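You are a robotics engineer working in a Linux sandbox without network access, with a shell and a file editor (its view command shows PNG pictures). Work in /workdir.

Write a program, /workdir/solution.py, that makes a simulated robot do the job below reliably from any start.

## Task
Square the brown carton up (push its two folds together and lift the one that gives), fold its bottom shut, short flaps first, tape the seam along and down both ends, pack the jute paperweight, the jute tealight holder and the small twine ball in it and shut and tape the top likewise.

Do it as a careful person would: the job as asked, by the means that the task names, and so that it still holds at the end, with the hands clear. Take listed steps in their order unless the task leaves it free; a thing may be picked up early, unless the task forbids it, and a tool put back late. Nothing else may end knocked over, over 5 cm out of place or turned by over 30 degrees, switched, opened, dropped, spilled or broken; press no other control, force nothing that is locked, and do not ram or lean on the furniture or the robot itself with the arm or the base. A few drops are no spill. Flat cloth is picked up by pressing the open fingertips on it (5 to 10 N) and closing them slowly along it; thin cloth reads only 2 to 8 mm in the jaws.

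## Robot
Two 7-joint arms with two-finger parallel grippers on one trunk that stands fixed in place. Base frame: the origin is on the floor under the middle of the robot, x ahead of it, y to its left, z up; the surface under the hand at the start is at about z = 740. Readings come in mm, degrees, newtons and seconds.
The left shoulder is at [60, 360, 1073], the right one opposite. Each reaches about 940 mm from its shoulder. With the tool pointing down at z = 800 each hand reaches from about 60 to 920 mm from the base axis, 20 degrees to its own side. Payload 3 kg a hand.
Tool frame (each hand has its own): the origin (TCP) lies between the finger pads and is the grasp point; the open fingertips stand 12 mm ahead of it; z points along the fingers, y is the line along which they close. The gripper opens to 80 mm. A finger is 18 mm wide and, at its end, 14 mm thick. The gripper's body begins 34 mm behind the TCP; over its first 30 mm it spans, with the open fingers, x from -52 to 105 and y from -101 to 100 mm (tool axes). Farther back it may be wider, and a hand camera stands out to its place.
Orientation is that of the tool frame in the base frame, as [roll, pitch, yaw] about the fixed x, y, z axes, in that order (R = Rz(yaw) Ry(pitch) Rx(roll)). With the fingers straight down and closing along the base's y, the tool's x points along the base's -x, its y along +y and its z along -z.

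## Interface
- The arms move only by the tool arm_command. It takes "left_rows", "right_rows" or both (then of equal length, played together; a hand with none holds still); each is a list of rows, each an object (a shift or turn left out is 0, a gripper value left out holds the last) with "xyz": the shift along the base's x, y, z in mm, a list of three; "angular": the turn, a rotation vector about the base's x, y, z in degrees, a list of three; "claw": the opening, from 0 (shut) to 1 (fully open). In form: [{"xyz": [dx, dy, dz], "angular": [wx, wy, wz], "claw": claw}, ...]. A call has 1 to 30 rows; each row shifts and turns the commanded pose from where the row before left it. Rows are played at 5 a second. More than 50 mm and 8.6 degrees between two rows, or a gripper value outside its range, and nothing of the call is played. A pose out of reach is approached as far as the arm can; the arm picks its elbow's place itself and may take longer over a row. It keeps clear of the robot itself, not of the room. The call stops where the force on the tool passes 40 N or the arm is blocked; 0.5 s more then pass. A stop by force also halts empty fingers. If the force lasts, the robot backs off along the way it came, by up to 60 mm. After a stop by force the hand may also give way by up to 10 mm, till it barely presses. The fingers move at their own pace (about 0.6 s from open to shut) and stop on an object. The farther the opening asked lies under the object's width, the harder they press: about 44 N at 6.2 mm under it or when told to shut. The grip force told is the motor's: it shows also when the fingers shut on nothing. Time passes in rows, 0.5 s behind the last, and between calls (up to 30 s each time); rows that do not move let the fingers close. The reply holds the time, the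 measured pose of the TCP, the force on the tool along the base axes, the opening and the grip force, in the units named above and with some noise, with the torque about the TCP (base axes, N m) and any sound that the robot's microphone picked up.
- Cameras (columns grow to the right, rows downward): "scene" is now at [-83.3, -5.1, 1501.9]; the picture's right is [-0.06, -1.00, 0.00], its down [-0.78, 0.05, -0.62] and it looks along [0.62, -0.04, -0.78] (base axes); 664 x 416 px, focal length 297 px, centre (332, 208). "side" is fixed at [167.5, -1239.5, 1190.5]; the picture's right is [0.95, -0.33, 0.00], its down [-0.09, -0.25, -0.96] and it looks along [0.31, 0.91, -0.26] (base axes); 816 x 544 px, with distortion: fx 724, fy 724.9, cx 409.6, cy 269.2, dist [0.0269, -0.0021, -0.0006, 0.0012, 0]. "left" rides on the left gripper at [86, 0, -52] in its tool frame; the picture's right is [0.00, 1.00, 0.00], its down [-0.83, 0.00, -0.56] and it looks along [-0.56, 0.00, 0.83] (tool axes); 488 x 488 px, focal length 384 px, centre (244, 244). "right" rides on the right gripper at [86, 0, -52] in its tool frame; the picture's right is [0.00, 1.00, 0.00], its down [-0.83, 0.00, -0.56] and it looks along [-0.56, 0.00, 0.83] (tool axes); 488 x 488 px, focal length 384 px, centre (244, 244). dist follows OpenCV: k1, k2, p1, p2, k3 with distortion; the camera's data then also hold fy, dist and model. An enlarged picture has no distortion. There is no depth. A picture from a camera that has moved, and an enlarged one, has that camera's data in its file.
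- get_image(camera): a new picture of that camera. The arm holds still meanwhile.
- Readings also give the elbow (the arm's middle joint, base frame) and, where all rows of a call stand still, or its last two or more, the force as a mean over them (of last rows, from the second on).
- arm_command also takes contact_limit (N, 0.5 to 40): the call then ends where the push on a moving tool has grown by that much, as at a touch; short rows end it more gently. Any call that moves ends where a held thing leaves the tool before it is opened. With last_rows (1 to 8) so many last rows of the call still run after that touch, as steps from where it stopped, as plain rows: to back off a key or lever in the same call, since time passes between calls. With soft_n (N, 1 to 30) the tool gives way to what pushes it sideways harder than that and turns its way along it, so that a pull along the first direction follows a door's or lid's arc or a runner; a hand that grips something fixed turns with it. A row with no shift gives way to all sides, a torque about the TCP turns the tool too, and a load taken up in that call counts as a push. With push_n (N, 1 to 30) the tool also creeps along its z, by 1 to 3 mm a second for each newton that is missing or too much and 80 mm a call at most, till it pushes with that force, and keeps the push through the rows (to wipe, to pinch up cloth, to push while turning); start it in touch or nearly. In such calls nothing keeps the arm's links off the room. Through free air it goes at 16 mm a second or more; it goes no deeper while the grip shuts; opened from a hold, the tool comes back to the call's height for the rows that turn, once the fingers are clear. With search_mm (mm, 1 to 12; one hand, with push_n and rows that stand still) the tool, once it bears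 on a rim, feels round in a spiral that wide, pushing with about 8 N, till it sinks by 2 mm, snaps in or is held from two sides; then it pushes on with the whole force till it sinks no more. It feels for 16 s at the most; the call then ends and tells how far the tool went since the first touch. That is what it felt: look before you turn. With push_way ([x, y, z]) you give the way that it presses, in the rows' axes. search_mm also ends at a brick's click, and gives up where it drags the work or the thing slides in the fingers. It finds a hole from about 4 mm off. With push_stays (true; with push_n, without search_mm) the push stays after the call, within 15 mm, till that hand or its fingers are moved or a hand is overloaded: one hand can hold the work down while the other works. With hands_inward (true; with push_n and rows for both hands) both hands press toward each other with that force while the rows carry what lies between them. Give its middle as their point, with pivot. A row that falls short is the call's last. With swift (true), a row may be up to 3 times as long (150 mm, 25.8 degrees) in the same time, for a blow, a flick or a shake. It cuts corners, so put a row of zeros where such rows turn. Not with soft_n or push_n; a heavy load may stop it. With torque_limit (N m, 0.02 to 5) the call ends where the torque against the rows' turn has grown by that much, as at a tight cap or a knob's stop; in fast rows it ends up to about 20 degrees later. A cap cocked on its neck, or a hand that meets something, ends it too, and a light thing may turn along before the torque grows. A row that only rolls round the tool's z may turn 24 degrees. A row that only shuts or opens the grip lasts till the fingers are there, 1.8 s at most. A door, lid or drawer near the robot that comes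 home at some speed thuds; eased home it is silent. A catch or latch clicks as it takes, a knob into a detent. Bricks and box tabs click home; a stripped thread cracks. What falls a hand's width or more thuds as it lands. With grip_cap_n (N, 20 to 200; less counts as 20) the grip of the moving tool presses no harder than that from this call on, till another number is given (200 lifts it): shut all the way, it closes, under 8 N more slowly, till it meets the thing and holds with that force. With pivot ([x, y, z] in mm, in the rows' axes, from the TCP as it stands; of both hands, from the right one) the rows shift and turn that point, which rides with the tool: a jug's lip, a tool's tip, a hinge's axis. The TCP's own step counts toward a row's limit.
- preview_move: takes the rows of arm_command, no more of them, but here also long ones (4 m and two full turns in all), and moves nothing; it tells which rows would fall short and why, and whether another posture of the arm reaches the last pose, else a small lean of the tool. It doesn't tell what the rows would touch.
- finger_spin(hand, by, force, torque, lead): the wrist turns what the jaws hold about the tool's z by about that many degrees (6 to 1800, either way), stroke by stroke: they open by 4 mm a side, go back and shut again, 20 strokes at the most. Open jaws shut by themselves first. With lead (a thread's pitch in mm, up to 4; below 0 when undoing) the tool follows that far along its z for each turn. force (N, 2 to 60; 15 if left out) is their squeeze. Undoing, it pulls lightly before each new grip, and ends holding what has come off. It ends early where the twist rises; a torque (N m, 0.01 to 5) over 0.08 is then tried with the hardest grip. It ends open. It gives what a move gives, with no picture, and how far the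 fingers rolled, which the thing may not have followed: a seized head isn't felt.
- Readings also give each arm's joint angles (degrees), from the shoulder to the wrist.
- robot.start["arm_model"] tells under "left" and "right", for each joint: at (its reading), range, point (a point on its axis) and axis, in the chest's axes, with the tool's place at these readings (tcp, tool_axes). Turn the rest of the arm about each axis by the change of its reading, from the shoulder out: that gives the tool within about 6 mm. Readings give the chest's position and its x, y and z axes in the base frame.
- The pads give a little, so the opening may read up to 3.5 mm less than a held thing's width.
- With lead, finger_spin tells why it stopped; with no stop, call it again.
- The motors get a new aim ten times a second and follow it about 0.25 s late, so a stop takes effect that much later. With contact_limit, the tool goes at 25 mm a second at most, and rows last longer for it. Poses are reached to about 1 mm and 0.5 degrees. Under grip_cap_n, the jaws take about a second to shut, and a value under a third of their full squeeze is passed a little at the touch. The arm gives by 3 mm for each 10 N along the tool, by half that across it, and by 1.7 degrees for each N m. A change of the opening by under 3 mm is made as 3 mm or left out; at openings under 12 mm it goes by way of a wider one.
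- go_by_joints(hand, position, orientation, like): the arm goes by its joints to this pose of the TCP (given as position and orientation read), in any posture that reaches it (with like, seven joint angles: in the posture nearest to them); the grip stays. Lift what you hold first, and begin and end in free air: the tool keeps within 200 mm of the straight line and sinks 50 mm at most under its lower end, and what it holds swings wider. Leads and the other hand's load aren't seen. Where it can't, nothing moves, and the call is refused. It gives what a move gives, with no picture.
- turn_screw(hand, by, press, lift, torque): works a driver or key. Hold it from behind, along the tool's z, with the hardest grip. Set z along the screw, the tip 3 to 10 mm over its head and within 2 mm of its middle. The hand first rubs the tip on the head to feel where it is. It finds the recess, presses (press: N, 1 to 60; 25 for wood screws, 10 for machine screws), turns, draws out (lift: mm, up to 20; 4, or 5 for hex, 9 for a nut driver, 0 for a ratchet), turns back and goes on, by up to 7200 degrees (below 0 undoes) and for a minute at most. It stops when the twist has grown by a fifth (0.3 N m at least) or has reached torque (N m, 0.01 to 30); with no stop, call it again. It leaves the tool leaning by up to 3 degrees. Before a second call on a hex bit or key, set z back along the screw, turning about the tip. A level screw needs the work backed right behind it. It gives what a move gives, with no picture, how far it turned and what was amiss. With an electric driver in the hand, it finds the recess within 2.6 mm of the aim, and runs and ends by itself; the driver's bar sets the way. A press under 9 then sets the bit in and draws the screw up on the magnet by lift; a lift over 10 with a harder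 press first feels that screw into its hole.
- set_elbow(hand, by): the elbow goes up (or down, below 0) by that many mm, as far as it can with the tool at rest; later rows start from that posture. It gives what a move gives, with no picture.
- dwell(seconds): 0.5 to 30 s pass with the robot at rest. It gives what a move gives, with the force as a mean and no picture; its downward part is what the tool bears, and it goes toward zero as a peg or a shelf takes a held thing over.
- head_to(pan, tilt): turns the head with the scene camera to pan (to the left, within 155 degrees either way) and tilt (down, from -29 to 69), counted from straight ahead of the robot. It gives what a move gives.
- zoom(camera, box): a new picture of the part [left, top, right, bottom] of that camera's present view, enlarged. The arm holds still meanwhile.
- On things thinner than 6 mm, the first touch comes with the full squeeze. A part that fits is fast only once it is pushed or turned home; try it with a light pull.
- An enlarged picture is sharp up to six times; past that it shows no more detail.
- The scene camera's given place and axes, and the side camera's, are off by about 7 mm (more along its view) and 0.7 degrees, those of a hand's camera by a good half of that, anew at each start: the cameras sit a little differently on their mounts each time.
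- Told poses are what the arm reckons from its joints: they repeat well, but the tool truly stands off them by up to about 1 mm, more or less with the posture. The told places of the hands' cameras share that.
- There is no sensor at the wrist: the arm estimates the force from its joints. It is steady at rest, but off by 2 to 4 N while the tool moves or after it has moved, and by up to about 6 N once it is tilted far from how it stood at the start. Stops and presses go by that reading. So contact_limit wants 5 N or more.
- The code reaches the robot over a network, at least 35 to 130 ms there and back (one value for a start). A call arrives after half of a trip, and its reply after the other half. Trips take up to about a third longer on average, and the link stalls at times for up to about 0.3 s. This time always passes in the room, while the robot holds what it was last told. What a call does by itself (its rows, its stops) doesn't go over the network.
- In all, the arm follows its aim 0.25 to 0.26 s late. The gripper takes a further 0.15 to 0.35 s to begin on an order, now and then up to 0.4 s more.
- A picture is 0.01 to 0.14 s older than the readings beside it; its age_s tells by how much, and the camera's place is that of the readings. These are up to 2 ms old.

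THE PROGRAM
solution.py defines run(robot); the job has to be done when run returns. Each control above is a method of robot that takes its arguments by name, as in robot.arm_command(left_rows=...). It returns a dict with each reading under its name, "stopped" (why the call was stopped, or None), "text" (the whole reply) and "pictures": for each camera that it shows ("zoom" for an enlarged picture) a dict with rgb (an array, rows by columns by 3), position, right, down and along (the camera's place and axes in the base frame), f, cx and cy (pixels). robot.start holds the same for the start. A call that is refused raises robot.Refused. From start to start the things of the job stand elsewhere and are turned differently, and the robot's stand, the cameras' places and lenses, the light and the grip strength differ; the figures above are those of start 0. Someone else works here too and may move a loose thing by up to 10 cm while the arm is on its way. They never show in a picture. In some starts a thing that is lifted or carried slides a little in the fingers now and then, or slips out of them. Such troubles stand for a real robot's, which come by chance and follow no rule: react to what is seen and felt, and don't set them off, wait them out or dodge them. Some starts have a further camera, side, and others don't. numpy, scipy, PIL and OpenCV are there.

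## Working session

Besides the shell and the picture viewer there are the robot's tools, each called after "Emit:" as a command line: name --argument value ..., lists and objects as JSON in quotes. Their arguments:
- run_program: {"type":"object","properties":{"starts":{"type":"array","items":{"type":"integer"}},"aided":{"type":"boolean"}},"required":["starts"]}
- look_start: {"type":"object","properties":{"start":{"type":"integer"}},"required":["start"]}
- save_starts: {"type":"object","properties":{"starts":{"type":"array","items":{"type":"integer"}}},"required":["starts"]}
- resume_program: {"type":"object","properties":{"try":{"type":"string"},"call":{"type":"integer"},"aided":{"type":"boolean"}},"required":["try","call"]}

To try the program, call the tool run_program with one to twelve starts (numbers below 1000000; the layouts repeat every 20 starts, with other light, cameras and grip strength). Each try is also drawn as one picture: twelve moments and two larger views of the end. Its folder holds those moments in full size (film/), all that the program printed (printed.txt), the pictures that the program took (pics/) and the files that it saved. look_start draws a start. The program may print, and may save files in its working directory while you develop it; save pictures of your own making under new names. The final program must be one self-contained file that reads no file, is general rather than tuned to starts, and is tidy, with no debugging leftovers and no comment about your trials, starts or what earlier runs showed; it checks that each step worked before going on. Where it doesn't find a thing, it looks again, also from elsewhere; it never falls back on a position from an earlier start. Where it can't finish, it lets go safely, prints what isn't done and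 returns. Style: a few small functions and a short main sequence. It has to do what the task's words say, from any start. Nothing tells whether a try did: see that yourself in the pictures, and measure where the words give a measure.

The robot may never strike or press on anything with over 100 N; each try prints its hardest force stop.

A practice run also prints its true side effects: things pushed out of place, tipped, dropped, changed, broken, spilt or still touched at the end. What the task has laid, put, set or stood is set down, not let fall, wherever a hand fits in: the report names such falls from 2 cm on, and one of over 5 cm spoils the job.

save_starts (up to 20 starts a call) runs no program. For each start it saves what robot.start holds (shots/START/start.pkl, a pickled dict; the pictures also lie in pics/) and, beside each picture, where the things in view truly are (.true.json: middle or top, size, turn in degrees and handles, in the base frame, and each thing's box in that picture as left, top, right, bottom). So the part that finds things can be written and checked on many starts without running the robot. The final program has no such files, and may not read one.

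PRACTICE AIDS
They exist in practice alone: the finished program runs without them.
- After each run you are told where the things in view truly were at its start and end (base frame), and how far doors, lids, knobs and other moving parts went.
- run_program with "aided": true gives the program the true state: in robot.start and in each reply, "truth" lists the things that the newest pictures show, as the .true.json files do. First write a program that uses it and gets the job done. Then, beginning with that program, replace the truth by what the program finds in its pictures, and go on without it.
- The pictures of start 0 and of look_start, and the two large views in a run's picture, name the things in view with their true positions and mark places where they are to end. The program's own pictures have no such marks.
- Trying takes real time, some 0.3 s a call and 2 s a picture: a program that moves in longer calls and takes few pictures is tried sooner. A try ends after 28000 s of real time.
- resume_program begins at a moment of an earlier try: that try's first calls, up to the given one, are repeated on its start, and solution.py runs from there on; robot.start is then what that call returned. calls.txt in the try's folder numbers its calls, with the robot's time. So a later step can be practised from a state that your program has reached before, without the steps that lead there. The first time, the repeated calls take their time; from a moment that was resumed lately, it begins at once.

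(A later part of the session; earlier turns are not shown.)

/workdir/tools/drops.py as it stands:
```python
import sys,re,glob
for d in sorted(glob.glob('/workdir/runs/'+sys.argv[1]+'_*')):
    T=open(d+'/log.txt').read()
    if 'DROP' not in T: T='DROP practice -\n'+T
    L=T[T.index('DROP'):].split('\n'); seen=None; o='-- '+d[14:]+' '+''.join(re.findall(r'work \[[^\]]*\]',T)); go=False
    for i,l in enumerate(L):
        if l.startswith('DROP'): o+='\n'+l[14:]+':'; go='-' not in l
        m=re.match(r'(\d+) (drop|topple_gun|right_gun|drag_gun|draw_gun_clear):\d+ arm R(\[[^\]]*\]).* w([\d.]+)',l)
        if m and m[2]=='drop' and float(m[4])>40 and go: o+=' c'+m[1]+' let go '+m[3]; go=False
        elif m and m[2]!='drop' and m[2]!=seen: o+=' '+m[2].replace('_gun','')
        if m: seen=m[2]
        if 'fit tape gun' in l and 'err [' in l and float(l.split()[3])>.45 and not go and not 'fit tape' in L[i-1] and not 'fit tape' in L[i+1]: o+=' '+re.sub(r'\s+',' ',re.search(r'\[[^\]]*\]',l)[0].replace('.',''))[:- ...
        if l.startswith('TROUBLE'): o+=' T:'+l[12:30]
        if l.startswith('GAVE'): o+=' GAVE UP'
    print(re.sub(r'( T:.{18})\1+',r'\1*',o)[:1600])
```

Emit:
run_program --starts '[181,182,183,184,185,186,189,190,192,193]' --aided true

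```text
start 181: the program ran to its end; ended at 1612 s after 934 calls; force stops 2, the hardest at 91 N; side effects: none; picture: runs/109_start181/film.png
truly, at the start (base frame, mm): jute paperweight middle [431.0, 269.0, 765.0], turned -32.0 degrees; brown carton inside top [375.0, -90.0, 828.0], turned -90.0 degrees; jute tealight holder middle [378.0, 184.0, 769.0], turned -32.0 degrees; small twine ball middle [484.0, 354.0, 770.0], turned -32.0 degrees; carton leaflet middle [715.0, -145.0, 873.0], turned -90.0 degrees; brown carton front top flap middle [514.0, -90.0, 742.0], turned to 0.0 degrees (shut 90.0, open 0.0); brown carton left top flap middle [510.0, -55.0, 749.0], turned to 0.0 degrees (shut 90.0, open 0.0); brown carton back top flap middle [514.0, -260.0, 752.0], turned to 0.0 degrees (shut 90.0, open 0.0); brown carton left wall middle [420.0, -55.0, 749.0], turned to 2.0 degrees (shut 90.0, open 0.0); brown carton right top flap middle [510.0, -295.0, 745.0], turned to -0.0 degrees (shut 90.0, open 0.0); brown carton back wall middle [420.0, -260.0, 752.0], turned to 178.0 degrees (shut 90.0, open 0.0); brown carton right wall middle [420.0, -295.0, 745.0], turned to 2.0 degrees (shut 90.0, open 0.0); brown carton left bottom flap middle [330.0, -55.0, 749.0], turned to 0.0 degrees (shut 90.0, open 0.0); brown carton front bottom flap middle [326.0, -90.0, 742.0], turned to 0.0 degrees (shut 90.0, open 0.0); brown carton back bottom flap middle [326.0, -260.0, 752.0], turned to 0.0 degrees (shut 90.0, open 0.0); project board middle [431.0, 269.0, 744.0], turned -32.0 degrees
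truly, at the end (base frame, mm): brown carton middle [336.0, -170.0, 876.0], turned -91.0 degrees; jute paperweight middle [431.0, 269.0, 765.0], turned -32.0 degrees; brown carton inside top [423.0, -171.0, 921.0], turned -91.0 degrees; jute tealight holder middle [378.0, 184.0, 769.0], turned -32.0 degrees; small twine ball middle [484.0, 354.0, 770.0], turned -32.0 degrees; brown carton right wall middle [421.0, -290.0, 876.0], turned to 91.8 degrees (shut 90.0, open 0.0); brown carton right bottom flap middle [420.0, -247.0, 924.0], turned to 88.8 degrees (shut 90.0, open 0.0); red tape gun middle [449.0, -483.0, 769.0], turned 0.0 degrees; brown carton right top flap middle [421.0, -289.0, 787.0], turned to 1.0 degrees (shut 90.0, open 0.0); brown carton front bottom flap middle [370.0, -170.0, 953.0], turned to 53.3 degrees (shut 90.0, open 0.0); brown carton back bottom flap middle [476.0, -166.0, 954.0], turned to 51.8 degrees (shut 90.0, open 0.0); brown carton back wall middle [510.0, -167.0, 876.0], turned to 88.2 degrees (shut 90.0, open 0.0); brown carton left bottom flap middle [425.0, -89.0, 924.0], turned to 88.8 degrees (shut 90.0, open 0.0); brown carton front top flap middle [336.0, -170.0, 783.0], turned to 0.2 degrees (shut 90.0, open 0.0); brown carton back top flap middle [509.0, -167.0, 783.0], turned to 1.2 degrees (shut 90.0, open 0.0); lining kit tray middle [560.0, 758.0, 758.0], turned -90.0 degrees
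truly, parts that move: brown carton front top flap turns from 90 (shut) to 0 (open) degrees: 0 at the start, -1.3 to 1.7 on the way, 0.2 at the end; brown carton left top flap turns from 90 (shut) to 0 (open) degrees: 0 at the start, 0 to 0.1 on the way, 0.1 at the end; brown carton back top flap turns from 90 (shut) to 0 (open) degrees: 0 at the start, 0 to 1.6 on the way, 1.2 at the end; brown carton left wall turns from 90 (shut) to 0 (open) degrees: 2 at the start, 2 to 128.9 on the way, 91.8 at the end; brown carton right top flap turns from 90 (shut) to 0 (open) degrees: -0 at the start, -0 to 1.4 on the way, 1 at the end; brown carton back wall turns from 90 (shut) to 0 (open) degrees: 178 at the start, 51.1 to 178 on the way, 88.2 at the end; brown carton right wall turns from 90 (shut) to 0 (open) degrees: 2 at the start, 2 to 128.9 on the way, 91.8 at the end; brown carton left bottom flap turns from 90 (shut) to 0 (open) degrees: 0 at the start, -3.8 to 122.7 on the way, 88.8 at the end
Trouble: the arm was stopped (stopped in row 4 (right hand): the held thing left the tool; the commanded pose is now the measured one).
Trouble: the arm was stopped (stopped in row 5 (right hand): the held thing left the tool; the commanded pose is now the measured one).

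start 182: the program ran to its end; ended at 1416 s after 811 calls; force stops 0; side effects: none; picture: runs/109_start182/film.png
truly, at the start (base frame, mm): brown carton middle [409.0, -45.0, 742.0], turned -104.0 degrees; jute paperweight middle [471.0, 290.0, 765.0], turned -45.0 degrees; brown carton inside top [366.0, -34.0, 828.0], turned -104.0 degrees; jute tealight holder middle [401.0, 219.0, 769.0], turned -45.0 degrees; small twine ball middle [542.0, 361.0, 770.0], turned -45.0 degrees; carton leaflet middle [683.0, -95.0, 873.0], turned -89.0 degrees; brown carton front top flap middle [500.0, -68.0, 742.0], turned to 0.0 degrees (shut 90.0, open 0.0); brown carton left top flap middle [505.0, -33.0, 749.0], turned to 0.0 degrees (shut 90.0, open 0.0); brown carton back top flap middle [459.0, -232.0, 752.0], turned to 0.0 degrees (shut 90.0, open 0.0); project board middle [471.0, 290.0, 744.0], turned -45.0 degrees; brown carton left wall middle [418.0, -11.0, 749.0], turned to 2.0 degrees (shut 90.0, open 0.0); brown carton back wall middle [368.0, -210.0, 752.0], turned to 178.0 degrees (shut 90.0, open 0.0); red tape gun middle [478.0, -407.0, 769.0], turned -7.0 degrees; brown carton left bottom flap middle [331.0, 11.0, 749.0], turned to 0.0 degrees (shut 90.0, open 0.0); brown carton front bottom flap middle [318.0, -22.0, 742.0], turned to 0.0 degrees (shut 90.0, open 0.0); brown carton back bottom flap middle [277.0, -187.0, 752.0], turned to 0.0 degrees (shut 90.0, open 0.0)
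truly, at the end (base frame, mm): brown carton middle [286.0, -106.0, 876.0], turned -101.0 degrees; jute paperweight middle [471.0, 290.0, 765.0], turned -45.0 degrees; brown carton inside top [371.0, -122.0, 921.0], turned -101.0 degrees; jute tealight holder middle [401.0, 219.0, 769.0], turned -45.0 degrees; small twine ball middle [542.0, 361.0, 770.0], turned -45.0 degrees; brown carton right wall middle [349.0, -242.0, 876.0], turned to 89.4 degrees (shut 90.0, open 0.0); brown carton right bottom flap middle [357.0, -200.0, 925.0], turned to 87.8 degrees (shut 90.0, open 0.0); brown carton back bottom flap middle [423.0, -133.0, 954.0], turned to 51.8 degrees (shut 90.0, open 0.0); red tape gun middle [478.0, -407.0, 769.0], turned -7.0 degrees; brown carton right top flap middle [349.0, -241.0, 787.0], turned to 1.4 degrees (shut 90.0, open 0.0); brown carton back wall middle [457.0, -139.0, 876.0], turned to 90.6 degrees (shut 90.0, open 0.0); brown carton front bottom flap middle [320.0, -112.0, 953.0], turned to 53.0 degrees (shut 90.0, open 0.0); brown carton back top flap middle [456.0, -139.0, 783.0], turned to 0.7 degrees (shut 90.0, open 0.0); brown carton left bottom flap middle [385.0, -45.0, 925.0], turned to 87.9 degrees (shut 90.0, open 0.0); brown carton front top flap middle [287.0, -106.0, 783.0], turned to 0.6 degrees (shut 90.0, open 0.0); brown carton left wall middle [394.0, -3.0, 876.0], turned to 89.4 degrees (shut 90.0, open 0.0)
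truly, parts that move: brown carton front top flap turns from 90 (shut) to 0 (open) degrees: 0 at the start, 0 to 3.2 on the way, 0.6 at the end; brown carton left top flap turns from 90 (shut) to 0 (open) degrees: 0 at the start, 0 to 0 on the way, 0 at the end; brown carton back top flap turns from 90 (shut) to 0 (open) degrees: 0 at the start, -0.8 to 5 on the way, 0.7 at the end; brown carton left wall turns from 90 (shut) to 0 (open) degrees: 2 at the start, 2 to 129 on the way, 89.4 at the end; brown carton back wall turns from 90 (shut) to 0 (open) degrees: 178 at the start, 51 to 178 on the way, 90.6 at the end; brown carton left bottom flap turns from 90 (shut) to 0 (open) degrees: 0 at the start, -3.5 to 129.4 on the way, 87.9 at the end; brown carton front bottom flap turns from 90 (shut) to 0 (open) degrees: 0 at the start, -2.6 to 90.3 on the way, 53 at the end; brown carton back bottom flap turns from 90 (shut) to 0 (open) degrees: 0 at the start, 0 to 88.5 on the way, 51.8 at the end
Trouble: the right hand fell short.

start 183: the program ran to its end; ended at 1647 s after 932 calls; force stops 7, the hardest at 53 N; side effects: none; picture: runs/109_start183/film.png
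truly, at the start (base frame, mm): brown carton middle [470.0, -240.0, 742.0], turned -90.0 degrees; jute paperweight middle [505.0, 95.0, 765.0], turned -153.0 degrees; brown carton inside top [425.0, -240.0, 828.0], turned -90.0 degrees; jute tealight holder middle [459.0, 184.0, 769.0], turned -153.0 degrees; small twine ball middle [551.0, 6.0, 770.0], turned -153.0 degrees; brown carton back top flap middle [564.0, -410.0, 752.0], turned to 0.0 degrees (shut 90.0, open 0.0); brown carton back wall middle [470.0, -410.0, 752.0], turned to 178.0 degrees (shut 90.0, open 0.0); project board middle [505.0, 95.0, 744.0], turned -153.0 degrees; carton leaflet middle [765.0, -295.0, 873.0], turned -90.0 degrees; brown carton front top flap middle [564.0, -240.0, 742.0], turned to 0.0 degrees (shut 90.0, open 0.0); brown carton left top flap middle [560.0, -205.0, 749.0], turned to 0.0 degrees (shut 90.0, open 0.0); brown carton back bottom flap middle [376.0, -410.0, 752.0], turned to 0.0 degrees (shut 90.0, open 0.0); brown carton left wall middle [470.0, -205.0, 749.0], turned to 2.0 degrees (shut 90.0, open 0.0); red tape gun middle [500.0, -629.0, 769.0], turned 0.0 degrees; brown carton front bottom flap middle [376.0, -240.0, 742.0], turned to 0.0 degrees (shut 90.0, open 0.0); brown carton left bottom flap middle [380.0, -205.0, 749.0], turned to 0.0 degrees (shut 90.0, open 0.0)
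truly, at the end (base frame, mm): brown carton middle [314.0, -159.0, 876.0], turned -91.0 degrees; jute paperweight middle [505.0, 95.0, 765.0], turned -153.0 degrees; brown carton inside top [401.0, -160.0, 921.0], turned -91.0 degrees; jute tealight holder middle [459.0, 184.0, 769.0], turned -153.0 degrees; small twine ball middle [551.0, 6.0, 770.0], turned -153.0 degrees; red tape gun middle [498.0, -630.0, 769.0], turned 0.0 degrees; brown carton right wall middle [399.0, -282.0, 876.0], turned to 90.2 degrees (shut 90.0, open 0.0); brown carton right bottom flap middle [399.0, -239.0, 925.0], turned to 87.7 degrees (shut 90.0, open 0.0); lining kit tray middle [610.0, 608.0, 758.0], turned -90.0 degrees
truly, parts that move: brown carton back top flap turns from 90 (shut) to 0 (open) degrees: 0 at the start, 0 to 1.4 on the way, 1.3 at the end; brown carton back wall turns from 90 (shut) to 0 (open) degrees: 178 at the start, 49.6 to 178 on the way, 89.8 at the end; brown carton front top flap turns from 90 (shut) to 0 (open) degrees: 0 at the start, 0 to 2.1 on the way, 0.4 at the end; brown carton left top flap turns from 90 (shut) to 0 (open) degrees: 0 at the start, 0 to 0.1 on the way, 0.1 at the end; brown carton back bottom flap turns from 90 (shut) to 0 (open) degrees: 0 at the start, -0.3 to 88 on the way, 51.1 at the end; brown carton left wall turns from 90 (shut) to 0 (open) degrees: 2 at the start, 2 to 130.4 on the way, 90.2 at the end; brown carton front bottom flap turns from 90 (shut) to 0 (open) degrees: 0 at the start, -2 to 90.3 on the way, 53.1 at the end; brown carton left bottom flap turns from 90 (shut) to 0 (open) degrees: 0 at the start, -3.8 to 123.6 on the way, 87.6 at the end
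Trouble: the arm was stopped (stopped in row 5 (right hand): the held thing left the tool; the commanded pose is now the measured one).

start 184: the program ran to its end; ended at 1492 s after 841 calls; force stops 0; side effects: tape gun on the floor; picture: runs/109_start184/film.png
truly, at the start (base frame, mm): brown carton middle [570.0, -190.0, 742.0], turned -90.0 degrees; jute paperweight middle [720.0, 152.0, 765.0], turned 34.0 degrees; brown carton inside top [525.0, -190.0, 828.0], turned -90.0 degrees; jute tealight holder middle [776.0, 69.0, 769.0], turned 34.0 degrees; small twine ball middle [664.0, 235.0, 770.0], turned 34.0 degrees; brown carton front bottom flap middle [476.0, -190.0, 742.0], turned to 0.0 degrees (shut 90.0, open 0.0); brown carton back bottom flap middle [476.0, -360.0, 752.0], turned to 0.0 degrees (shut 90.0, open 0.0); brown carton left bottom flap middle [480.0, -155.0, 749.0], turned to 0.0 degrees (shut 90.0, open 0.0); brown carton right bottom flap middle [480.0, -395.0, 745.0], turned to -0.0 degrees (shut 90.0, open 0.0); brown carton back wall middle [570.0, -360.0, 752.0], turned to 178.0 degrees (shut 90.0, open 0.0); brown carton left wall middle [570.0, -155.0, 749.0], turned to 2.0 degrees (shut 90.0, open 0.0); brown carton front top flap middle [664.0, -190.0, 742.0], turned to 0.0 degrees (shut 90.0, open 0.0); brown carton left top flap middle [660.0, -155.0, 749.0], turned to 0.0 degrees (shut 90.0, open 0.0); brown carton back top flap middle [664.0, -360.0, 752.0], turned to 0.0 degrees (shut 90.0, open 0.0); project board middle [720.0, 152.0, 744.0], turned 34.0 degrees; red tape gun middle [600.0, -579.0, 769.0], turned 0.0 degrees
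truly, at the end (base frame, mm): brown carton middle [373.0, -195.0, 872.0], turned -90.0 degrees; jute paperweight middle [720.0, 152.0, 765.0], turned 34.0 degrees; brown carton inside top [459.0, -195.0, 919.0], turned -90.0 degrees; jute tealight holder middle [776.0, 69.0, 769.0], turned 34.0 degrees; small twine ball middle [664.0, 235.0, 770.0], turned 34.0 degrees; brown carton right wall middle [460.0, -316.0, 874.0], turned to 90.0 degrees (shut 90.0, open 0.0); brown carton right bottom flap middle [459.0, -273.0, 923.0], turned to 87.5 degrees (shut 90.0, open 0.0); brown carton right top flap middle [462.0, -316.0, 785.0], turned to 0.6 degrees (shut 90.0, open 0.0); brown carton front bottom flap middle [405.0, -195.0, 950.0], turned to 52.5 degrees (shut 90.0, open 0.0)
truly, parts that move: brown carton front bottom flap turns from 90 (shut) to 0 (open) degrees: 0 at the start, 0 to 90.3 on the way, 52.5 at the end; brown carton back bottom flap turns from 90 (shut) to 0 (open) degrees: 0 at the start, -1.4 to 85.5 on the way, 49.5 at the end; brown carton left bottom flap turns from 90 (shut) to 0 (open) degrees: 0 at the start, -3.1 to 125.4 on the way, 87.4 at the end; brown carton right bottom flap turns from 90 (shut) to 0 (open) degrees: -0 at the start, -0.2 to 120.9 on the way, 87.5 at the end; brown carton back wall turns from 90 (shut) to 0 (open) degrees: 178 at the start, 49.3 to 178 on the way, 90 at the end; brown carton left wall turns from 90 (shut) to 0 (open) degrees: 2 at the start, 2 to 130.7 on the way, 90 at the end; brown carton front top flap turns from 90 (shut) to 0 (open) degrees: 0 at the start, -2.2 to 0.6 on the way, -1.9 at the end; brown carton left top flap turns from 90 (shut) to 0 (open) degrees: 0 at the start, 0 to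 1.5 on the way, 1.4 at the end
Trouble: the tape gun was not found.
Trouble: the tape gun was not found.
Trouble: the tape gun was not found.
Trouble: the tape gun was not found.
Trouble: the tape gun was not found.

start 185: the program ran to its end; ended at 933 s after 506 calls; force stops 1, the hardest at 40 N; side effects: tape gun on the floor; picture: runs/109_start185/film.png
truly, at the start (base frame, mm): brown carton middle [637.0, -209.0, 742.0], turned -89.0 degrees; jute paperweight middle [703.0, 113.0, 765.0], turned -158.0 degrees; brown carton inside top [592.0, -210.0, 828.0], turned -89.0 degrees; jute tealight holder middle [666.0, 206.0, 769.0], turned -158.0 degrees; small twine ball middle [741.0, 21.0, 770.0], turned -158.0 degrees; project board middle [703.0, 113.0, 744.0], turned -158.0 degrees; brown carton back bottom flap middle [546.0, -381.0, 752.0], turned to 0.0 degrees (shut 90.0, open 0.0); brown carton right bottom flap middle [550.0, -416.0, 745.0], turned to -0.0 degrees (shut 90.0, open 0.0); brown carton front bottom flap middle [543.0, -211.0, 742.0], turned to 0.0 degrees (shut 90.0, open 0.0); brown carton left bottom flap middle [546.0, -176.0, 749.0], turned to 0.0 degrees (shut 90.0, open 0.0); brown carton back wall middle [640.0, -379.0, 752.0], turned to 178.0 degrees (shut 90.0, open 0.0); brown carton left wall middle [636.0, -174.0, 749.0], turned to 2.0 degrees (shut 90.0, open 0.0); brown carton right wall middle [640.0, -414.0, 745.0], turned to 2.0 degrees (shut 90.0, open 0.0); brown carton left top flap middle [726.0, -173.0, 749.0], turned to 0.0 degrees (shut 90.0, open 0.0); brown carton back top flap middle [733.0, -377.0, 752.0], turned to 0.0 degrees (shut 90.0, open 0.0); brown carton right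 top flap middle [730.0, -413.0, 745.0], turned to -0.0 degrees (shut 90.0, open 0.0)
truly, at the end (base frame, mm): brown carton middle [521.0, -111.0, 876.0], turned -157.0 degrees; jute paperweight middle [703.0, 113.0, 765.0], turned -158.0 degrees; brown carton inside top [555.0, -191.0, 921.0], turned -157.0 degrees; jute tealight holder middle [666.0, 206.0, 769.0], turned -158.0 degrees; small twine ball middle [741.0, 21.0, 770.0], turned -158.0 degrees; brown carton right wall middle [441.0, -239.0, 876.0], turned to 88.6 degrees (shut 90.0, open 0.0); brown carton right bottom flap middle [481.0, -223.0, 924.0], turned to 88.4 degrees (shut 90.0, open 0.0); brown carton back bottom flap middle [573.0, -242.0, 955.0], turned to 49.9 degrees (shut 90.0, open 0.0)
truly, parts that move: brown carton back bottom flap turns from 90 (shut) to 0 (open) degrees: 0 at the start, -1.4 to 86.1 on the way, 49.9 at the end; brown carton right bottom flap turns from 90 (shut) to 0 (open) degrees: -0 at the start, -0 to 120.5 on the way, 88.4 at the end; brown carton front bottom flap turns from 90 (shut) to 0 (open) degrees: 0 at the start, 0 to 90.1 on the way, 53.1 at the end; brown carton left bottom flap turns from 90 (shut) to 0 (open) degrees: 0 at the start, -4 to 124.8 on the way, 88.5 at the end; brown carton back wall turns from 90 (shut) to 0 (open) degrees: 178 at the start, 54.7 to 178 on the way, 91.4 at the end; brown carton left wall turns from 90 (shut) to 0 (open) degrees: 2 at the start, 2 to 125.3 on the way, 88.6 at the end; brown carton right wall turns from 90 (shut) to 0 (open) degrees: 2 at the start, 2 to 125.3 on the way, 88.6 at the end; brown carton left top flap turns from 90 (shut) to 0 (open) degrees: 0 at the start, -0.3 to 0.8 on the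 way, 0.8 at the end
Trouble: the tape gun was not found.
Trouble: the tape gun was not found.
Trouble: the tape gun was not found.
Trouble: the tape gun was not found.
Trouble: the tape gun was not found.

start 186: the program ran to its end; ended at 1162 s after 674 calls; force stops 0; side effects: none; picture: runs/109_start186/film.png
truly, at the start (base frame, mm): jute paperweight middle [419.0, 121.0, 765.0], turned -8.0 degrees; brown carton inside top [364.0, -213.0, 828.0], turned -67.0 degrees; jute tealight holder middle [405.0, 22.0, 769.0], turned -8.0 degrees; small twine ball middle [432.0, 220.0, 770.0], turned -8.0 degrees; project board middle [419.0, 121.0, 744.0], turned -8.0 degrees; brown carton back wall middle [473.0, -352.0, 752.0], turned to 178.0 degrees (shut 90.0, open 0.0); brown carton back top flap middle [559.0, -314.0, 752.0], turned to 0.0 degrees (shut 90.0, open 0.0); brown carton right wall middle [487.0, -384.0, 745.0], turned to 2.0 degrees (shut 90.0, open 0.0); brown carton right top flap middle [569.0, -348.0, 745.0], turned to -0.0 degrees (shut 90.0, open 0.0); brown carton back bottom flap middle [387.0, -389.0, 752.0], turned to 0.0 degrees (shut 90.0, open 0.0); brown carton right bottom flap middle [404.0, -420.0, 745.0], turned to -0.0 degrees (shut 90.0, open 0.0); brown carton front top flap middle [491.0, -158.0, 742.0], turned to 0.0 degrees (shut 90.0, open 0.0); brown carton left wall middle [391.0, -163.0, 749.0], turned to 2.0 degrees (shut 90.0, open 0.0); brown carton left top flap middle [474.0, -128.0, 749.0], turned to 0.0 degrees (shut 90.0, open 0.0); brown carton front bottom flap middle [319.0, -233.0, 742.0], turned to 0.0 degrees (shut 90.0, open 0.0); brown carton left bottom flap middle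 [309.0, -199.0, 749.0], turned to 0.0 degrees (shut 90.0, open 0.0)
truly, at the end (base frame, mm): brown carton middle [312.0, -264.0, 876.0], turned -90.0 degrees; jute paperweight middle [419.0, 121.0, 765.0], turned -8.0 degrees; brown carton inside top [398.0, -264.0, 921.0], turned -90.0 degrees; jute tealight holder middle [405.0, 22.0, 769.0], turned -8.0 degrees; small twine ball middle [432.0, 220.0, 770.0], turned -8.0 degrees; brown carton right wall middle [398.0, -383.0, 876.0], turned to 91.9 degrees (shut 90.0, open 0.0); brown carton right bottom flap middle [397.0, -340.0, 924.0], turned to 88.8 degrees (shut 90.0, open 0.0); red tape gun middle [287.0, -576.0, 769.0], turned -56.0 degrees; brown carton front bottom flap middle [346.0, -264.0, 953.0], turned to 53.3 degrees (shut 90.0, open 0.0); brown carton right top flap middle [398.0, -383.0, 787.0], turned to -0.1 degrees (shut 90.0, open 0.0); brown carton back bottom flap middle [452.0, -258.0, 954.0], turned to 51.6 degrees (shut 90.0, open 0.0); brown carton back wall middle [485.0, -259.0, 876.0], turned to 88.1 degrees (shut 90.0, open 0.0); lining kit tray middle [610.0, 658.0, 758.0], turned -90.0 degrees; brown carton left bottom flap middle [400.0, -182.0, 924.0], turned to 88.8 degrees (shut 90.0, open 0.0)
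truly, parts that move: brown carton back wall turns from 90 (shut) to 0 (open) degrees: 178 at the start, 49.4 to 178 on the way, 88.1 at the end; brown carton back top flap turns from 90 (shut) to 0 (open) degrees: 0 at the start, 0 to 1.5 on the way, 0.8 at the end; brown carton right wall turns from 90 (shut) to 0 (open) degrees: 2 at the start, 2 to 130.6 on the way, 91.9 at the end; brown carton right top flap turns from 90 (shut) to 0 (open) degrees: -0 at the start, -0.1 to -0 on the way, -0.1 at the end; brown carton back bottom flap turns from 90 (shut) to 0 (open) degrees: 0 at the start, 0 to 88.9 on the way, 51.6 at the end; brown carton right bottom flap turns from 90 (shut) to 0 (open) degrees: -0 at the start, -0.1 to 126.1 on the way, 88.8 at the end; brown carton front top flap turns from 90 (shut) to 0 (open) degrees: 0 at the start, 0 to 1.4 on the way, 0.7 at the end; brown carton left wall turns from 90 (shut) to 0 (open) degrees: 2 at the start, 2 to 130.6 on the way, 91.9 at the end
Trouble: the right hand fell short.
Trouble: the right hand fell short.
Trouble: the right hand fell short.
Trouble: the right hand fell short.
Trouble: the right hand fell short.

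start 189: the program ran to its end; ended at 1070 s after 584 calls; force stops 0; side effects: tape gun on the floor; picture: runs/109_start189/film.png
truly, at the start (base frame, mm): brown carton middle [547.0, -174.0, 742.0], turned -72.0 degrees; jute paperweight middle [628.0, 199.0, 765.0], turned -84.0 degrees; brown carton inside top [504.0, -188.0, 828.0], turned -72.0 degrees; jute tealight holder middle [528.0, 188.0, 769.0], turned -84.0 degrees; small twine ball middle [727.0, 209.0, 770.0], turned -84.0 degrees; brown carton back wall middle [600.0, -335.0, 752.0], turned to 178.0 degrees (shut 90.0, open 0.0); brown carton back bottom flap middle [511.0, -365.0, 752.0], turned to 0.0 degrees (shut 90.0, open 0.0); brown carton right wall middle [611.0, -369.0, 745.0], turned to 2.0 degrees (shut 90.0, open 0.0); brown carton right bottom flap middle [525.0, -397.0, 745.0], turned to -0.0 degrees (shut 90.0, open 0.0); brown carton back top flap middle [689.0, -306.0, 752.0], turned to 0.0 degrees (shut 90.0, open 0.0); brown carton right top flap middle [696.0, -341.0, 745.0], turned to -0.0 degrees (shut 90.0, open 0.0); brown carton front bottom flap middle [458.0, -203.0, 742.0], turned to 0.0 degrees (shut 90.0, open 0.0); project board middle [628.0, 199.0, 744.0], turned -84.0 degrees; brown carton left wall middle [536.0, -141.0, 749.0], turned to 2.0 degrees (shut 90.0, open 0.0); brown carton left bottom flap middle [450.0, -169.0, 749.0], turned to 0.0 degrees (shut 90.0, open 0.0); red tape gun middle [631.0, -511.0, 769.0], turned 5.0 degrees
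truly, at the end (base frame, mm): brown carton middle [421.0, -210.0, 872.0], turned -90.0 degrees; jute paperweight middle [628.0, 199.0, 765.0], turned -84.0 degrees; brown carton inside top [507.0, -210.0, 919.0], turned -90.0 degrees; jute tealight holder middle [528.0, 188.0, 769.0], turned -84.0 degrees; small twine ball middle [727.0, 209.0, 770.0], turned -84.0 degrees; brown carton right wall middle [508.0, -334.0, 874.0], turned to 88.7 degrees (shut 90.0, open 0.0); brown carton right bottom flap middle [508.0, -291.0, 923.0], turned to 88.2 degrees (shut 90.0, open 0.0); brown carton front bottom flap middle [454.0, -210.0, 950.0], turned to 53.0 degrees (shut 90.0, open 0.0); brown carton right top flap middle [510.0, -335.0, 785.0], turned to -0.8 degrees (shut 90.0, open 0.0)
truly, parts that move: brown carton back wall turns from 90 (shut) to 0 (open) degrees: 178 at the start, 48.8 to 178 on the way, 91.3 at the end; brown carton back bottom flap turns from 90 (shut) to 0 (open) degrees: 0 at the start, -1.5 to 84.6 on the way, 46 at the end; brown carton right wall turns from 90 (shut) to 0 (open) degrees: 2 at the start, 2 to 131.2 on the way, 88.7 at the end; brown carton right bottom flap turns from 90 (shut) to 0 (open) degrees: -0 at the start, -0 to 124.2 on the way, 88.2 at the end; brown carton back top flap turns from 90 (shut) to 0 (open) degrees: 0 at the start, -0.4 to 1.5 on the way, 1.4 at the end; brown carton right top flap turns from 90 (shut) to 0 (open) degrees: -0 at the start, -1 to 0.1 on the way, -0.8 at the end; brown carton front bottom flap turns from 90 (shut) to 0 (open) degrees: 0 at the start, 0 to 90.3 on the way, 53 at the end; brown carton left wall turns from 90 (shut) to 0 (open) degrees: 2 at the start, 2 to 131.2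 on the way, 88.7 at the end
Trouble: the tape gun was not found.
Trouble: the tape gun was not found.
Trouble: the tape gun was not found.
Trouble: the tape gun was not found.
Trouble: the tape gun was not found.

start 190: the program ran to its end; ended at 958 s after 562 calls; force stops 0; side effects: tape gun on the floor; picture: runs/109_start190/film.png
truly, at the start (base frame, mm): brown carton middle [678.0, -224.0, 742.0], turned -71.0 degrees; jute paperweight middle [644.0, 161.0, 765.0], turned -171.0 degrees; brown carton inside top [636.0, -238.0, 828.0], turned -71.0 degrees; jute tealight holder middle [628.0, 260.0, 769.0], turned -171.0 degrees; small twine ball middle [660.0, 63.0, 770.0], turned -171.0 degrees; brown carton back bottom flap middle [643.0, -415.0, 752.0], turned to 0.0 degrees (shut 90.0, open 0.0); brown carton right bottom flap middle [658.0, -447.0, 745.0], turned to -0.0 degrees (shut 90.0, open 0.0); project board middle [644.0, 161.0, 744.0], turned -171.0 degrees; brown carton back wall middle [732.0, -385.0, 752.0], turned to 178.0 degrees (shut 90.0, open 0.0); brown carton front bottom flap middle [589.0, -254.0, 742.0], turned to 0.0 degrees (shut 90.0, open 0.0); brown carton left bottom flap middle [582.0, -219.0, 749.0], turned to 0.0 degrees (shut 90.0, open 0.0); red tape gun middle [702.0, -570.0, 769.0], turned -10.0 degrees; brown carton left wall middle [667.0, -191.0, 749.0], turned to 2.0 degrees (shut 90.0, open 0.0); brown carton back top flap middle [821.0, -355.0, 752.0], turned to 0.0 degrees (shut 90.0, open 0.0); brown carton right top flap middle [828.0, -390.0, 745.0], turned to -0.0 degrees (shut 90.0, open 0.0); brown carton front top flap middle [767.0, -194.0, 742.0], turned to 0.0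 degrees (shut 90.0, open 0.0)
truly, at the end (base frame, mm): brown carton middle [481.0, -110.0, 876.0], turned -146.0 degrees; jute paperweight middle [644.0, 161.0, 765.0], turned -171.0 degrees; brown carton inside top [529.0, -183.0, 921.0], turned -146.0 degrees; jute tealight holder middle [628.0, 260.0, 769.0], turned -171.0 degrees; small twine ball middle [660.0, 63.0, 770.0], turned -171.0 degrees; brown carton right wall middle [427.0, -250.0, 876.0], turned to 89.8 degrees (shut 90.0, open 0.0); brown carton right bottom flap middle [463.0, -227.0, 925.0], turned to 87.4 degrees (shut 90.0, open 0.0); brown carton back bottom flap middle [558.0, -228.0, 955.0], turned to 49.6 degrees (shut 90.0, open 0.0)
truly, parts that move: brown carton back bottom flap turns from 90 (shut) to 0 (open) degrees: 0 at the start, -1.5 to 86.2 on the way, 49.6 at the end; brown carton right bottom flap turns from 90 (shut) to 0 (open) degrees: -0 at the start, -0.2 to 122.9 on the way, 87.4 at the end; brown carton back wall turns from 90 (shut) to 0 (open) degrees: 178 at the start, 47.9 to 178 on the way, 90.2 at the end; brown carton front bottom flap turns from 90 (shut) to 0 (open) degrees: 0 at the start, 0 to 90.3 on the way, 53 at the end; brown carton left bottom flap turns from 90 (shut) to 0 (open) degrees: 0 at the start, -3.4 to 123.1 on the way, 87.6 at the end; brown carton left wall turns from 90 (shut) to 0 (open) degrees: 2 at the start, 2 to 132.1 on the way, 89.8 at the end; brown carton back top flap turns from 90 (shut) to 0 (open) degrees: 0 at the start, -0.1 to 2 on the way, 1.1 at the end; brown carton right top flap turns from 90 (shut) to 0 (open) degrees: -0 at the start, -0 to 0.7 on the way, 0.6 at the end
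Trouble: the arm was stopped (stopped in row 4 (right hand): the held thing left the tool; the commanded pose is now the measured one).
Trouble: the tape gun was not found.
Trouble: the tape gun was not found.
Trouble: the tape gun was not found.
Trouble: the tape gun was not found.
Trouble: the tape gun was not found.

start 192: the program ran to its end; ended at 898 s after 523 calls; force stops 0; side effects: tape gun is still touched; picture: runs/109_start192/film.png
truly, at the start (base frame, mm): brown carton middle [420.0, -140.0, 742.0], turned -90.0 degrees; jute paperweight middle [551.0, 145.0, 765.0], turned -92.0 degrees; brown carton inside top [375.0, -140.0, 828.0], turned -90.0 degrees; jute tealight holder middle [451.0, 148.0, 769.0], turned -92.0 degrees; small twine ball middle [651.0, 142.0, 770.0], turned -92.0 degrees; project board middle [551.0, 145.0, 744.0], turned -92.0 degrees; carton leaflet middle [715.0, -195.0, 873.0], turned -90.0 degrees; brown carton back top flap middle [514.0, -310.0, 752.0], turned to 0.0 degrees (shut 90.0, open 0.0); brown carton right top flap middle [510.0, -345.0, 745.0], turned to -0.0 degrees (shut 90.0, open 0.0); brown carton left top flap middle [510.0, -105.0, 749.0], turned to 0.0 degrees (shut 90.0, open 0.0); brown carton front top flap middle [514.0, -140.0, 742.0], turned to 0.0 degrees (shut 90.0, open 0.0); brown carton left wall middle [420.0, -105.0, 749.0], turned to 2.0 degrees (shut 90.0, open 0.0); brown carton back wall middle [420.0, -310.0, 752.0], turned to 178.0 degrees (shut 90.0, open 0.0); brown carton right wall middle [420.0, -345.0, 745.0], turned to 2.0 degrees (shut 90.0, open 0.0); brown carton left bottom flap middle [330.0, -105.0, 749.0], turned to 0.0 degrees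 (shut 90.0, open 0.0); red tape gun middle [450.0, -530.0, 769.0], turned 0.0 degrees
truly, at the end (base frame, mm): brown carton middle [308.0, -167.0, 876.0], turned -90.0 degrees; jute paperweight middle [551.0, 145.0, 765.0], turned -92.0 degrees; brown carton inside top [395.0, -168.0, 921.0], turned -90.0 degrees; jute tealight holder middle [451.0, 148.0, 769.0], turned -92.0 degrees; small twine ball middle [651.0, 142.0, 770.0], turned -92.0 degrees; brown carton right wall middle [395.0, -291.0, 876.0], turned to 88.9 degrees (shut 90.0, open 0.0); brown carton right bottom flap middle [396.0, -248.0, 925.0], turned to 88.2 degrees (shut 90.0, open 0.0); red tape gun middle [197.0, -451.0, 752.0], turned 84.0 degrees; lining kit tray middle [560.0, 708.0, 758.0], turned -90.0 degrees; brown carton right top flap middle [395.0, -291.0, 787.0], turned to -0.0 degrees (shut 90.0, open 0.0)
truly, parts that move: brown carton back top flap turns from 90 (shut) to 0 (open) degrees: 0 at the start, -0.1 to 1.8 on the way, 1.6 at the end; brown carton right top flap turns from 90 (shut) to 0 (open) degrees: -0 at the start, -0 to -0 on the way, -0 at the end; brown carton left top flap turns from 90 (shut) to 0 (open) degrees: 0 at the start, 0 to 0 on the way, 0 at the end; brown carton front top flap turns from 90 (shut) to 0 (open) degrees: 0 at the start, 0 to 1.1 on the way, 0.4 at the end; brown carton left wall turns from 90 (shut) to 0 (open) degrees: 2 at the start, 2 to 128.7 on the way, 88.9 at the end; brown carton back wall turns from 90 (shut) to 0 (open) degrees: 178 at the start, 51.3 to 178 on the way, 91.1 at the end; brown carton right wall turns from 90 (shut) to 0 (open) degrees: 2 at the start, 2 to 128.7 on the way, 88.9 at the end; brown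 carton left bottom flap turns from 90 (shut) to 0 (open) degrees: 0 at the start, -3.4 to 126 on the way, 88.3 at the end
Trouble: the tape gun was not found.
Trouble: the tape gun was not found.
Trouble: the tape gun was not found.
Trouble: the tape gun was not found.
Trouble: the tape gun was not found.

start 193: the program ran to its end; ended at 864 s after 467 calls; force stops 0; side effects: tape gun on the floor; picture: runs/109_start193/film.png
truly, at the start (base frame, mm): jute paperweight middle [645.0, 162.0, 765.0], turned 138.0 degrees; brown carton inside top [478.0, -185.0, 828.0], turned -85.0 degrees; jute tealight holder middle [712.0, 236.0, 769.0], turned 138.0 degrees; small twine ball middle [577.0, 87.0, 770.0], turned 138.0 degrees; project board middle [645.0, 162.0, 744.0], turned 138.0 degrees; brown carton back wall middle [537.0, -351.0, 752.0], turned to 178.0 degrees (shut 90.0, open 0.0); brown carton back top flap middle [631.0, -342.0, 752.0], turned to 0.0 degrees (shut 90.0, open 0.0); brown carton left wall middle [520.0, -146.0, 749.0], turned to 2.0 degrees (shut 90.0, open 0.0); brown carton right wall middle [540.0, -386.0, 745.0], turned to 2.0 degrees (shut 90.0, open 0.0); brown carton back bottom flap middle [444.0, -359.0, 752.0], turned to 0.0 degrees (shut 90.0, open 0.0); brown carton front top flap middle [616.0, -173.0, 742.0], turned to 0.0 degrees (shut 90.0, open 0.0); brown carton left top flap middle [609.0, -139.0, 749.0], turned to 0.0 degrees (shut 90.0, open 0.0); brown carton front bottom flap middle [429.0, -189.0, 742.0], turned to 0.0 degrees (shut 90.0, open 0.0); brown carton right top flap middle [630.0, -378.0, 745.0], turned to -0.0 degrees (shut 90.0, open 0.0); brown carton left bottom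 flap middle [430.0, -154.0, 749.0], turned to 0.0 degrees (shut 90.0, open 0.0); brown carton right bottom flap middle [451.0, -393.0, 745.0], turned to -0.0 degrees (shut 90.0, open 0.0)
truly, at the end (base frame, mm): brown carton middle [370.0, -193.0, 872.0], turned -90.0 degrees; jute paperweight middle [645.0, 162.0, 765.0], turned 138.0 degrees; brown carton inside top [455.0, -193.0, 919.0], turned -90.0 degrees; jute tealight holder middle [712.0, 236.0, 769.0], turned 138.0 degrees; small twine ball middle [577.0, 87.0, 770.0], turned 138.0 degrees; brown carton right wall middle [457.0, -312.0, 874.0], turned to 91.9 degrees (shut 90.0, open 0.0); brown carton right bottom flap middle [454.0, -268.0, 922.0], turned to 88.9 degrees (shut 90.0, open 0.0); brown carton right top flap middle [459.0, -312.0, 785.0], turned to -0.1 degrees (shut 90.0, open 0.0); brown carton front bottom flap middle [403.0, -193.0, 950.0], turned to 53.3 degrees (shut 90.0, open 0.0)
truly, parts that move: brown carton back wall turns from 90 (shut) to 0 (open) degrees: 178 at the start, 49.3 to 178 on the way, 88.1 at the end; brown carton back top flap turns from 90 (shut) to 0 (open) degrees: 0 at the start, 0 to 1.7 on the way, 1.5 at the end; brown carton left wall turns from 90 (shut) to 0 (open) degrees: 2 at the start, 2 to 130.7 on the way, 91.9 at the end; brown carton right wall turns from 90 (shut) to 0 (open) degrees: 2 at the start, 2 to 130.7 on the way, 91.9 at the end; brown carton back bottom flap turns from 90 (shut) to 0 (open) degrees: 0 at the start, -1.6 to 86.9 on the way, 50.7 at the end; brown carton front top flap turns from 90 (shut) to 0 (open) degrees: 0 at the start, 0 to 0.7 on the way, 0.3 at the end; brown carton left top flap turns from 90 (shut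) to 0 (open) degrees: 0 at the start, 0 to 1.1 on the way, 1.1 at the end; brown carton front bottom flap turns from 90 (shut) to 0 (open) degrees: 0 at the start, 0 to 90.3 on the way, 53.3 at the end
Trouble: the tape gun was not found.
Trouble: the tape gun was not found.
Trouble: the tape gun was not found.
Trouble: the tape gun was not found.
Trouble: the tape gun was not found.
```

```bash
cd /workdir && cp dev/final_104/solution.py solution.py; python3 tools/drops.py 109 | cut -c1-260; grep -h "STOP" runs/109_*/log.txt | grep -v "held thing\|contact\|push" | sed 's/|.*STOP/ /' | cut -c1-190
```

```text
-- 109_start181 work [ 385. -170.]
0 0.71 old: c255 let go [407 -469 1136] [384 -332 766 -21] draw_clear [385 -344 766 -22] draw_clear [405 -493 766 -22] drag [405 -483 766 0] right [465 -508 767 -30] drag [407 -501 766 0]
1 0.84 old: c425 let go [396 -463 1176] [333 -327 766 -26] draw_clear [253 -394 767 -40] draw_clear [252 -393 766 -40] draw_clear [406 -499 768 -40] drag [405 -498 768 -2]
2 0.73 old: c556 let go [411 -479 1142] [347 -323 766 -6] draw_clear [407 -495 766 -6] right [467 -508 766 -30] drag [406 -499 767 -1]
3 0.99 old: T:arm was stopped (s* drag c808 let go [404 -470 1219] [395 -428 766 73] topple [360 -545 767 -31] drag [406 -499 766 -0]
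4 0.43 old: c901 let go [447 -482 1050] [398 -597 768 42] drag [408 -501 766 0]
-- 109_start182 work [ 385.  -156.4]
0 0.75 old: c272 let go [411 -445 1147] [332 -456 766 51] topple [415 -479 766 75] drag [427 -405 766 -7] right [491 -437 767 -38] drag [432 -420 769 -7]
1 0.43 old: c416 let go [422 -418 1051] [424 -494 771 8] topple [482 -549 766 1] drag [434 -417 766 -6] right [491 -432 770 -39] drag [434 -421 767 -7]
2 0.38 old: c557 let go [432 -418 1036] [324 -519 767 -5] drag [433 -419 769 -7]
3 0.37 old: c627 let go [434 -417 1034] [392 -434 771 30] drag [434 -420 768 -7]
4 0.61 old: c698 let go [395 -417 1106] [255 -242 766 -18] draw_clear T:right hand fell sh [255 -242 766 -18] draw_clear [428 -415 766 -18] right [490 -437 768 -37] drag [434 -419 768 -7]
-- 109_start183 work [ 385. -170.]
0 1.12 old: c257 let go [389 -430 1218] [256 -450 766 -14] draw_clear [257 -450 766 -14] draw_clear [257 -450 766 -14] draw_clear [257 -450 766 -14] draw_clear [458 -647 766 -14]
1 0.78 old: c400 let go [421 -496 1157] [350 -380 766 27] draw_clear [457 -647 766 26] drag [457 -636 766 0] right [521 -657 766 -31] drag [459 -648 766 1]
2 1.04 old: c552 let go [393 -443 1220] [255 -382 766 -32] draw_clear [461 -647 766 -32] drag [460 -647 766 1]
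3 0.33 old: c644 let go [478 -584 1021] [436 -621 766 2] drag [459 -647 766 1]
4 0.61 old: T:arm was stopped (s c771 let go [446 -532 1106] [290 -376 766 12] draw_clear [285 -375 766 12] draw_clear [281 -375 766 11] draw_clear [280 -374 766 12] draw_clear [456 -646 766 12] right [521 -657 766 -31] drag [459 -647 766 -0]
-- 109_start184 work [ 453.3 -202. ]
0 0.99 old: c276 let go [459 -500 1217] [482 -428 766 102] topple [530 -675 766 -11] drag [556 -599 766 1]
1 0.36 old: c371 let go [559 -560 1031] [505 -649 766 26] drag [558 -598 766 0]
2 0.4 old: c442 let go [554 -554 1044] [489 -658 766 27] drag [557 -599 766 1]
3 0.55 old: c514 let go [531 -539 1086] [348 -339 766 -8] draw_clear [553 -591 766 -8] right [619 -607 766 -29] drag [557 -598 766 -0]
4 0.87 old: c636 let go [482 -500 1183] T:tape gun was not f* GAVE UP
-- 109_start185 work [ 583.6 -166.9]
0 1.09 old: c301 let go [304 -301 1219] T:tape gun was not f* GAVE UP
-- 109_start186 work [ 385.  -270.1]
0 0.82 old: c278 let go [418 -569 1168] [252 -624 766 -18] drag [477 -599 766 11]
1 0.25 old: c352 let go [501 -590 998] [507 -713 766 7] drag [475 -595 766 11] right [538 -599 766 -17] drag [477 -600 766 11]
2 1.01 old: c470 let go [393 -558 1221] [382 -519 766 87] topple [442 -657 766 -17] drag [475 -598 766 11]
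3 1.07 old: c564 let go [405 -540 1219] [252 -554 766 -57] T:right hand fell sh [252 -554 766 -57] T:right hand fell sh [252 -554 766 -57] T:right hand fell sh [252 -554 766 -57] T:right hand fell sh [252 -554 766 -57] T:right hand fell sh GAVE UP
-- 109_start189 work [ 500.5 -222.6]
0 1.07 old: c259 let go [516 -494 1220] [529 -436 766 122] draw_clear [571 -531 766 122] topple [576 -683 766 14] drag [592 -532 766 5]
1 0.78 old: c379 let go [546 -510 1156] T:tape gun was not f* GAVE UP
-- 109_start190 work [ 542.5 -150. ]
0 0.85 old: T:arm was stopped (s c357 let go [352 -386 1177] T:tape gun was not f* GAVE UP
-- 109_start192 work [ 385. -170.]
0 0.39 old: c254 let go [440 -512 1039] [407 -596 766 54] drag [406 -546 766 1]
1 0.42 old: c324 let go [438 -510 1047] T:tape gun was not f* GAVE UP
-- 109_start193 work [ 453.4 -202. ]
0 0.53 old: c262 let go [534 -555 1082] T:tape gun was not f* GAVE UP
288 draw_along:850 arm R[451 -405 812] F[2 1 0] w11.7   stopped in row 5 (right hand): the force on the tool passed its limit at 42 N (the reading
474 draw_along:849 arm R[329 -423 812] F[2 -1 0] w12.1   stopped in row 4 (right hand): the force on the tool passed its limit at 91 N (the reading
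286 draw_along:849 arm R[339 -442 812] F[0 0 2] w11.4   stopped in row 2 (right hand): the force on the tool passed its limit at 45 N (the reading
308 draw_along:849 arm R[338 -443 812] F[-1 -1 1] w12.2   stopped in row 2 (right hand): the force on the tool passed its limit at 53 N (the reading
330 draw_along:849 arm R[339 -443 812] F[0 0 0] w12.1   stopped in row 3 (right hand): the force on the tool passed its limit at 40 N (the reading
400 drop:1273 arm R[421 -496 1157] F[1 -2 1] w60.1   stopped in row 1 (left hand): the force on the tool passed its limit at 40 N (the readings
802 draw_along:849 arm R[371 -379 812] F[0 1 0] w11.8   stopped in row 3 (right hand): the force on the tool passed its limit at 40 N (the reading
826 draw_along:849 arm R[366 -379 812] F[1 2 -1] w12.2   stopped in row 3 (right hand): the force on the tool passed its limit at 46 N (the reading
849 draw_along:849 arm R[360 -379 812] F[0 1 0] w11.6   stopped in row 3 (right hand): the force on the tool passed its limit at 40 N (the reading
113 follow_folds:618 arm L[568 -109 772] F[0 1 1] w64.1 R[576 -508 846] F[-1 -3 1] w64.1   stopped in row 7 (right hand): the force on the tool passed its limit at 40 N (the reading
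```

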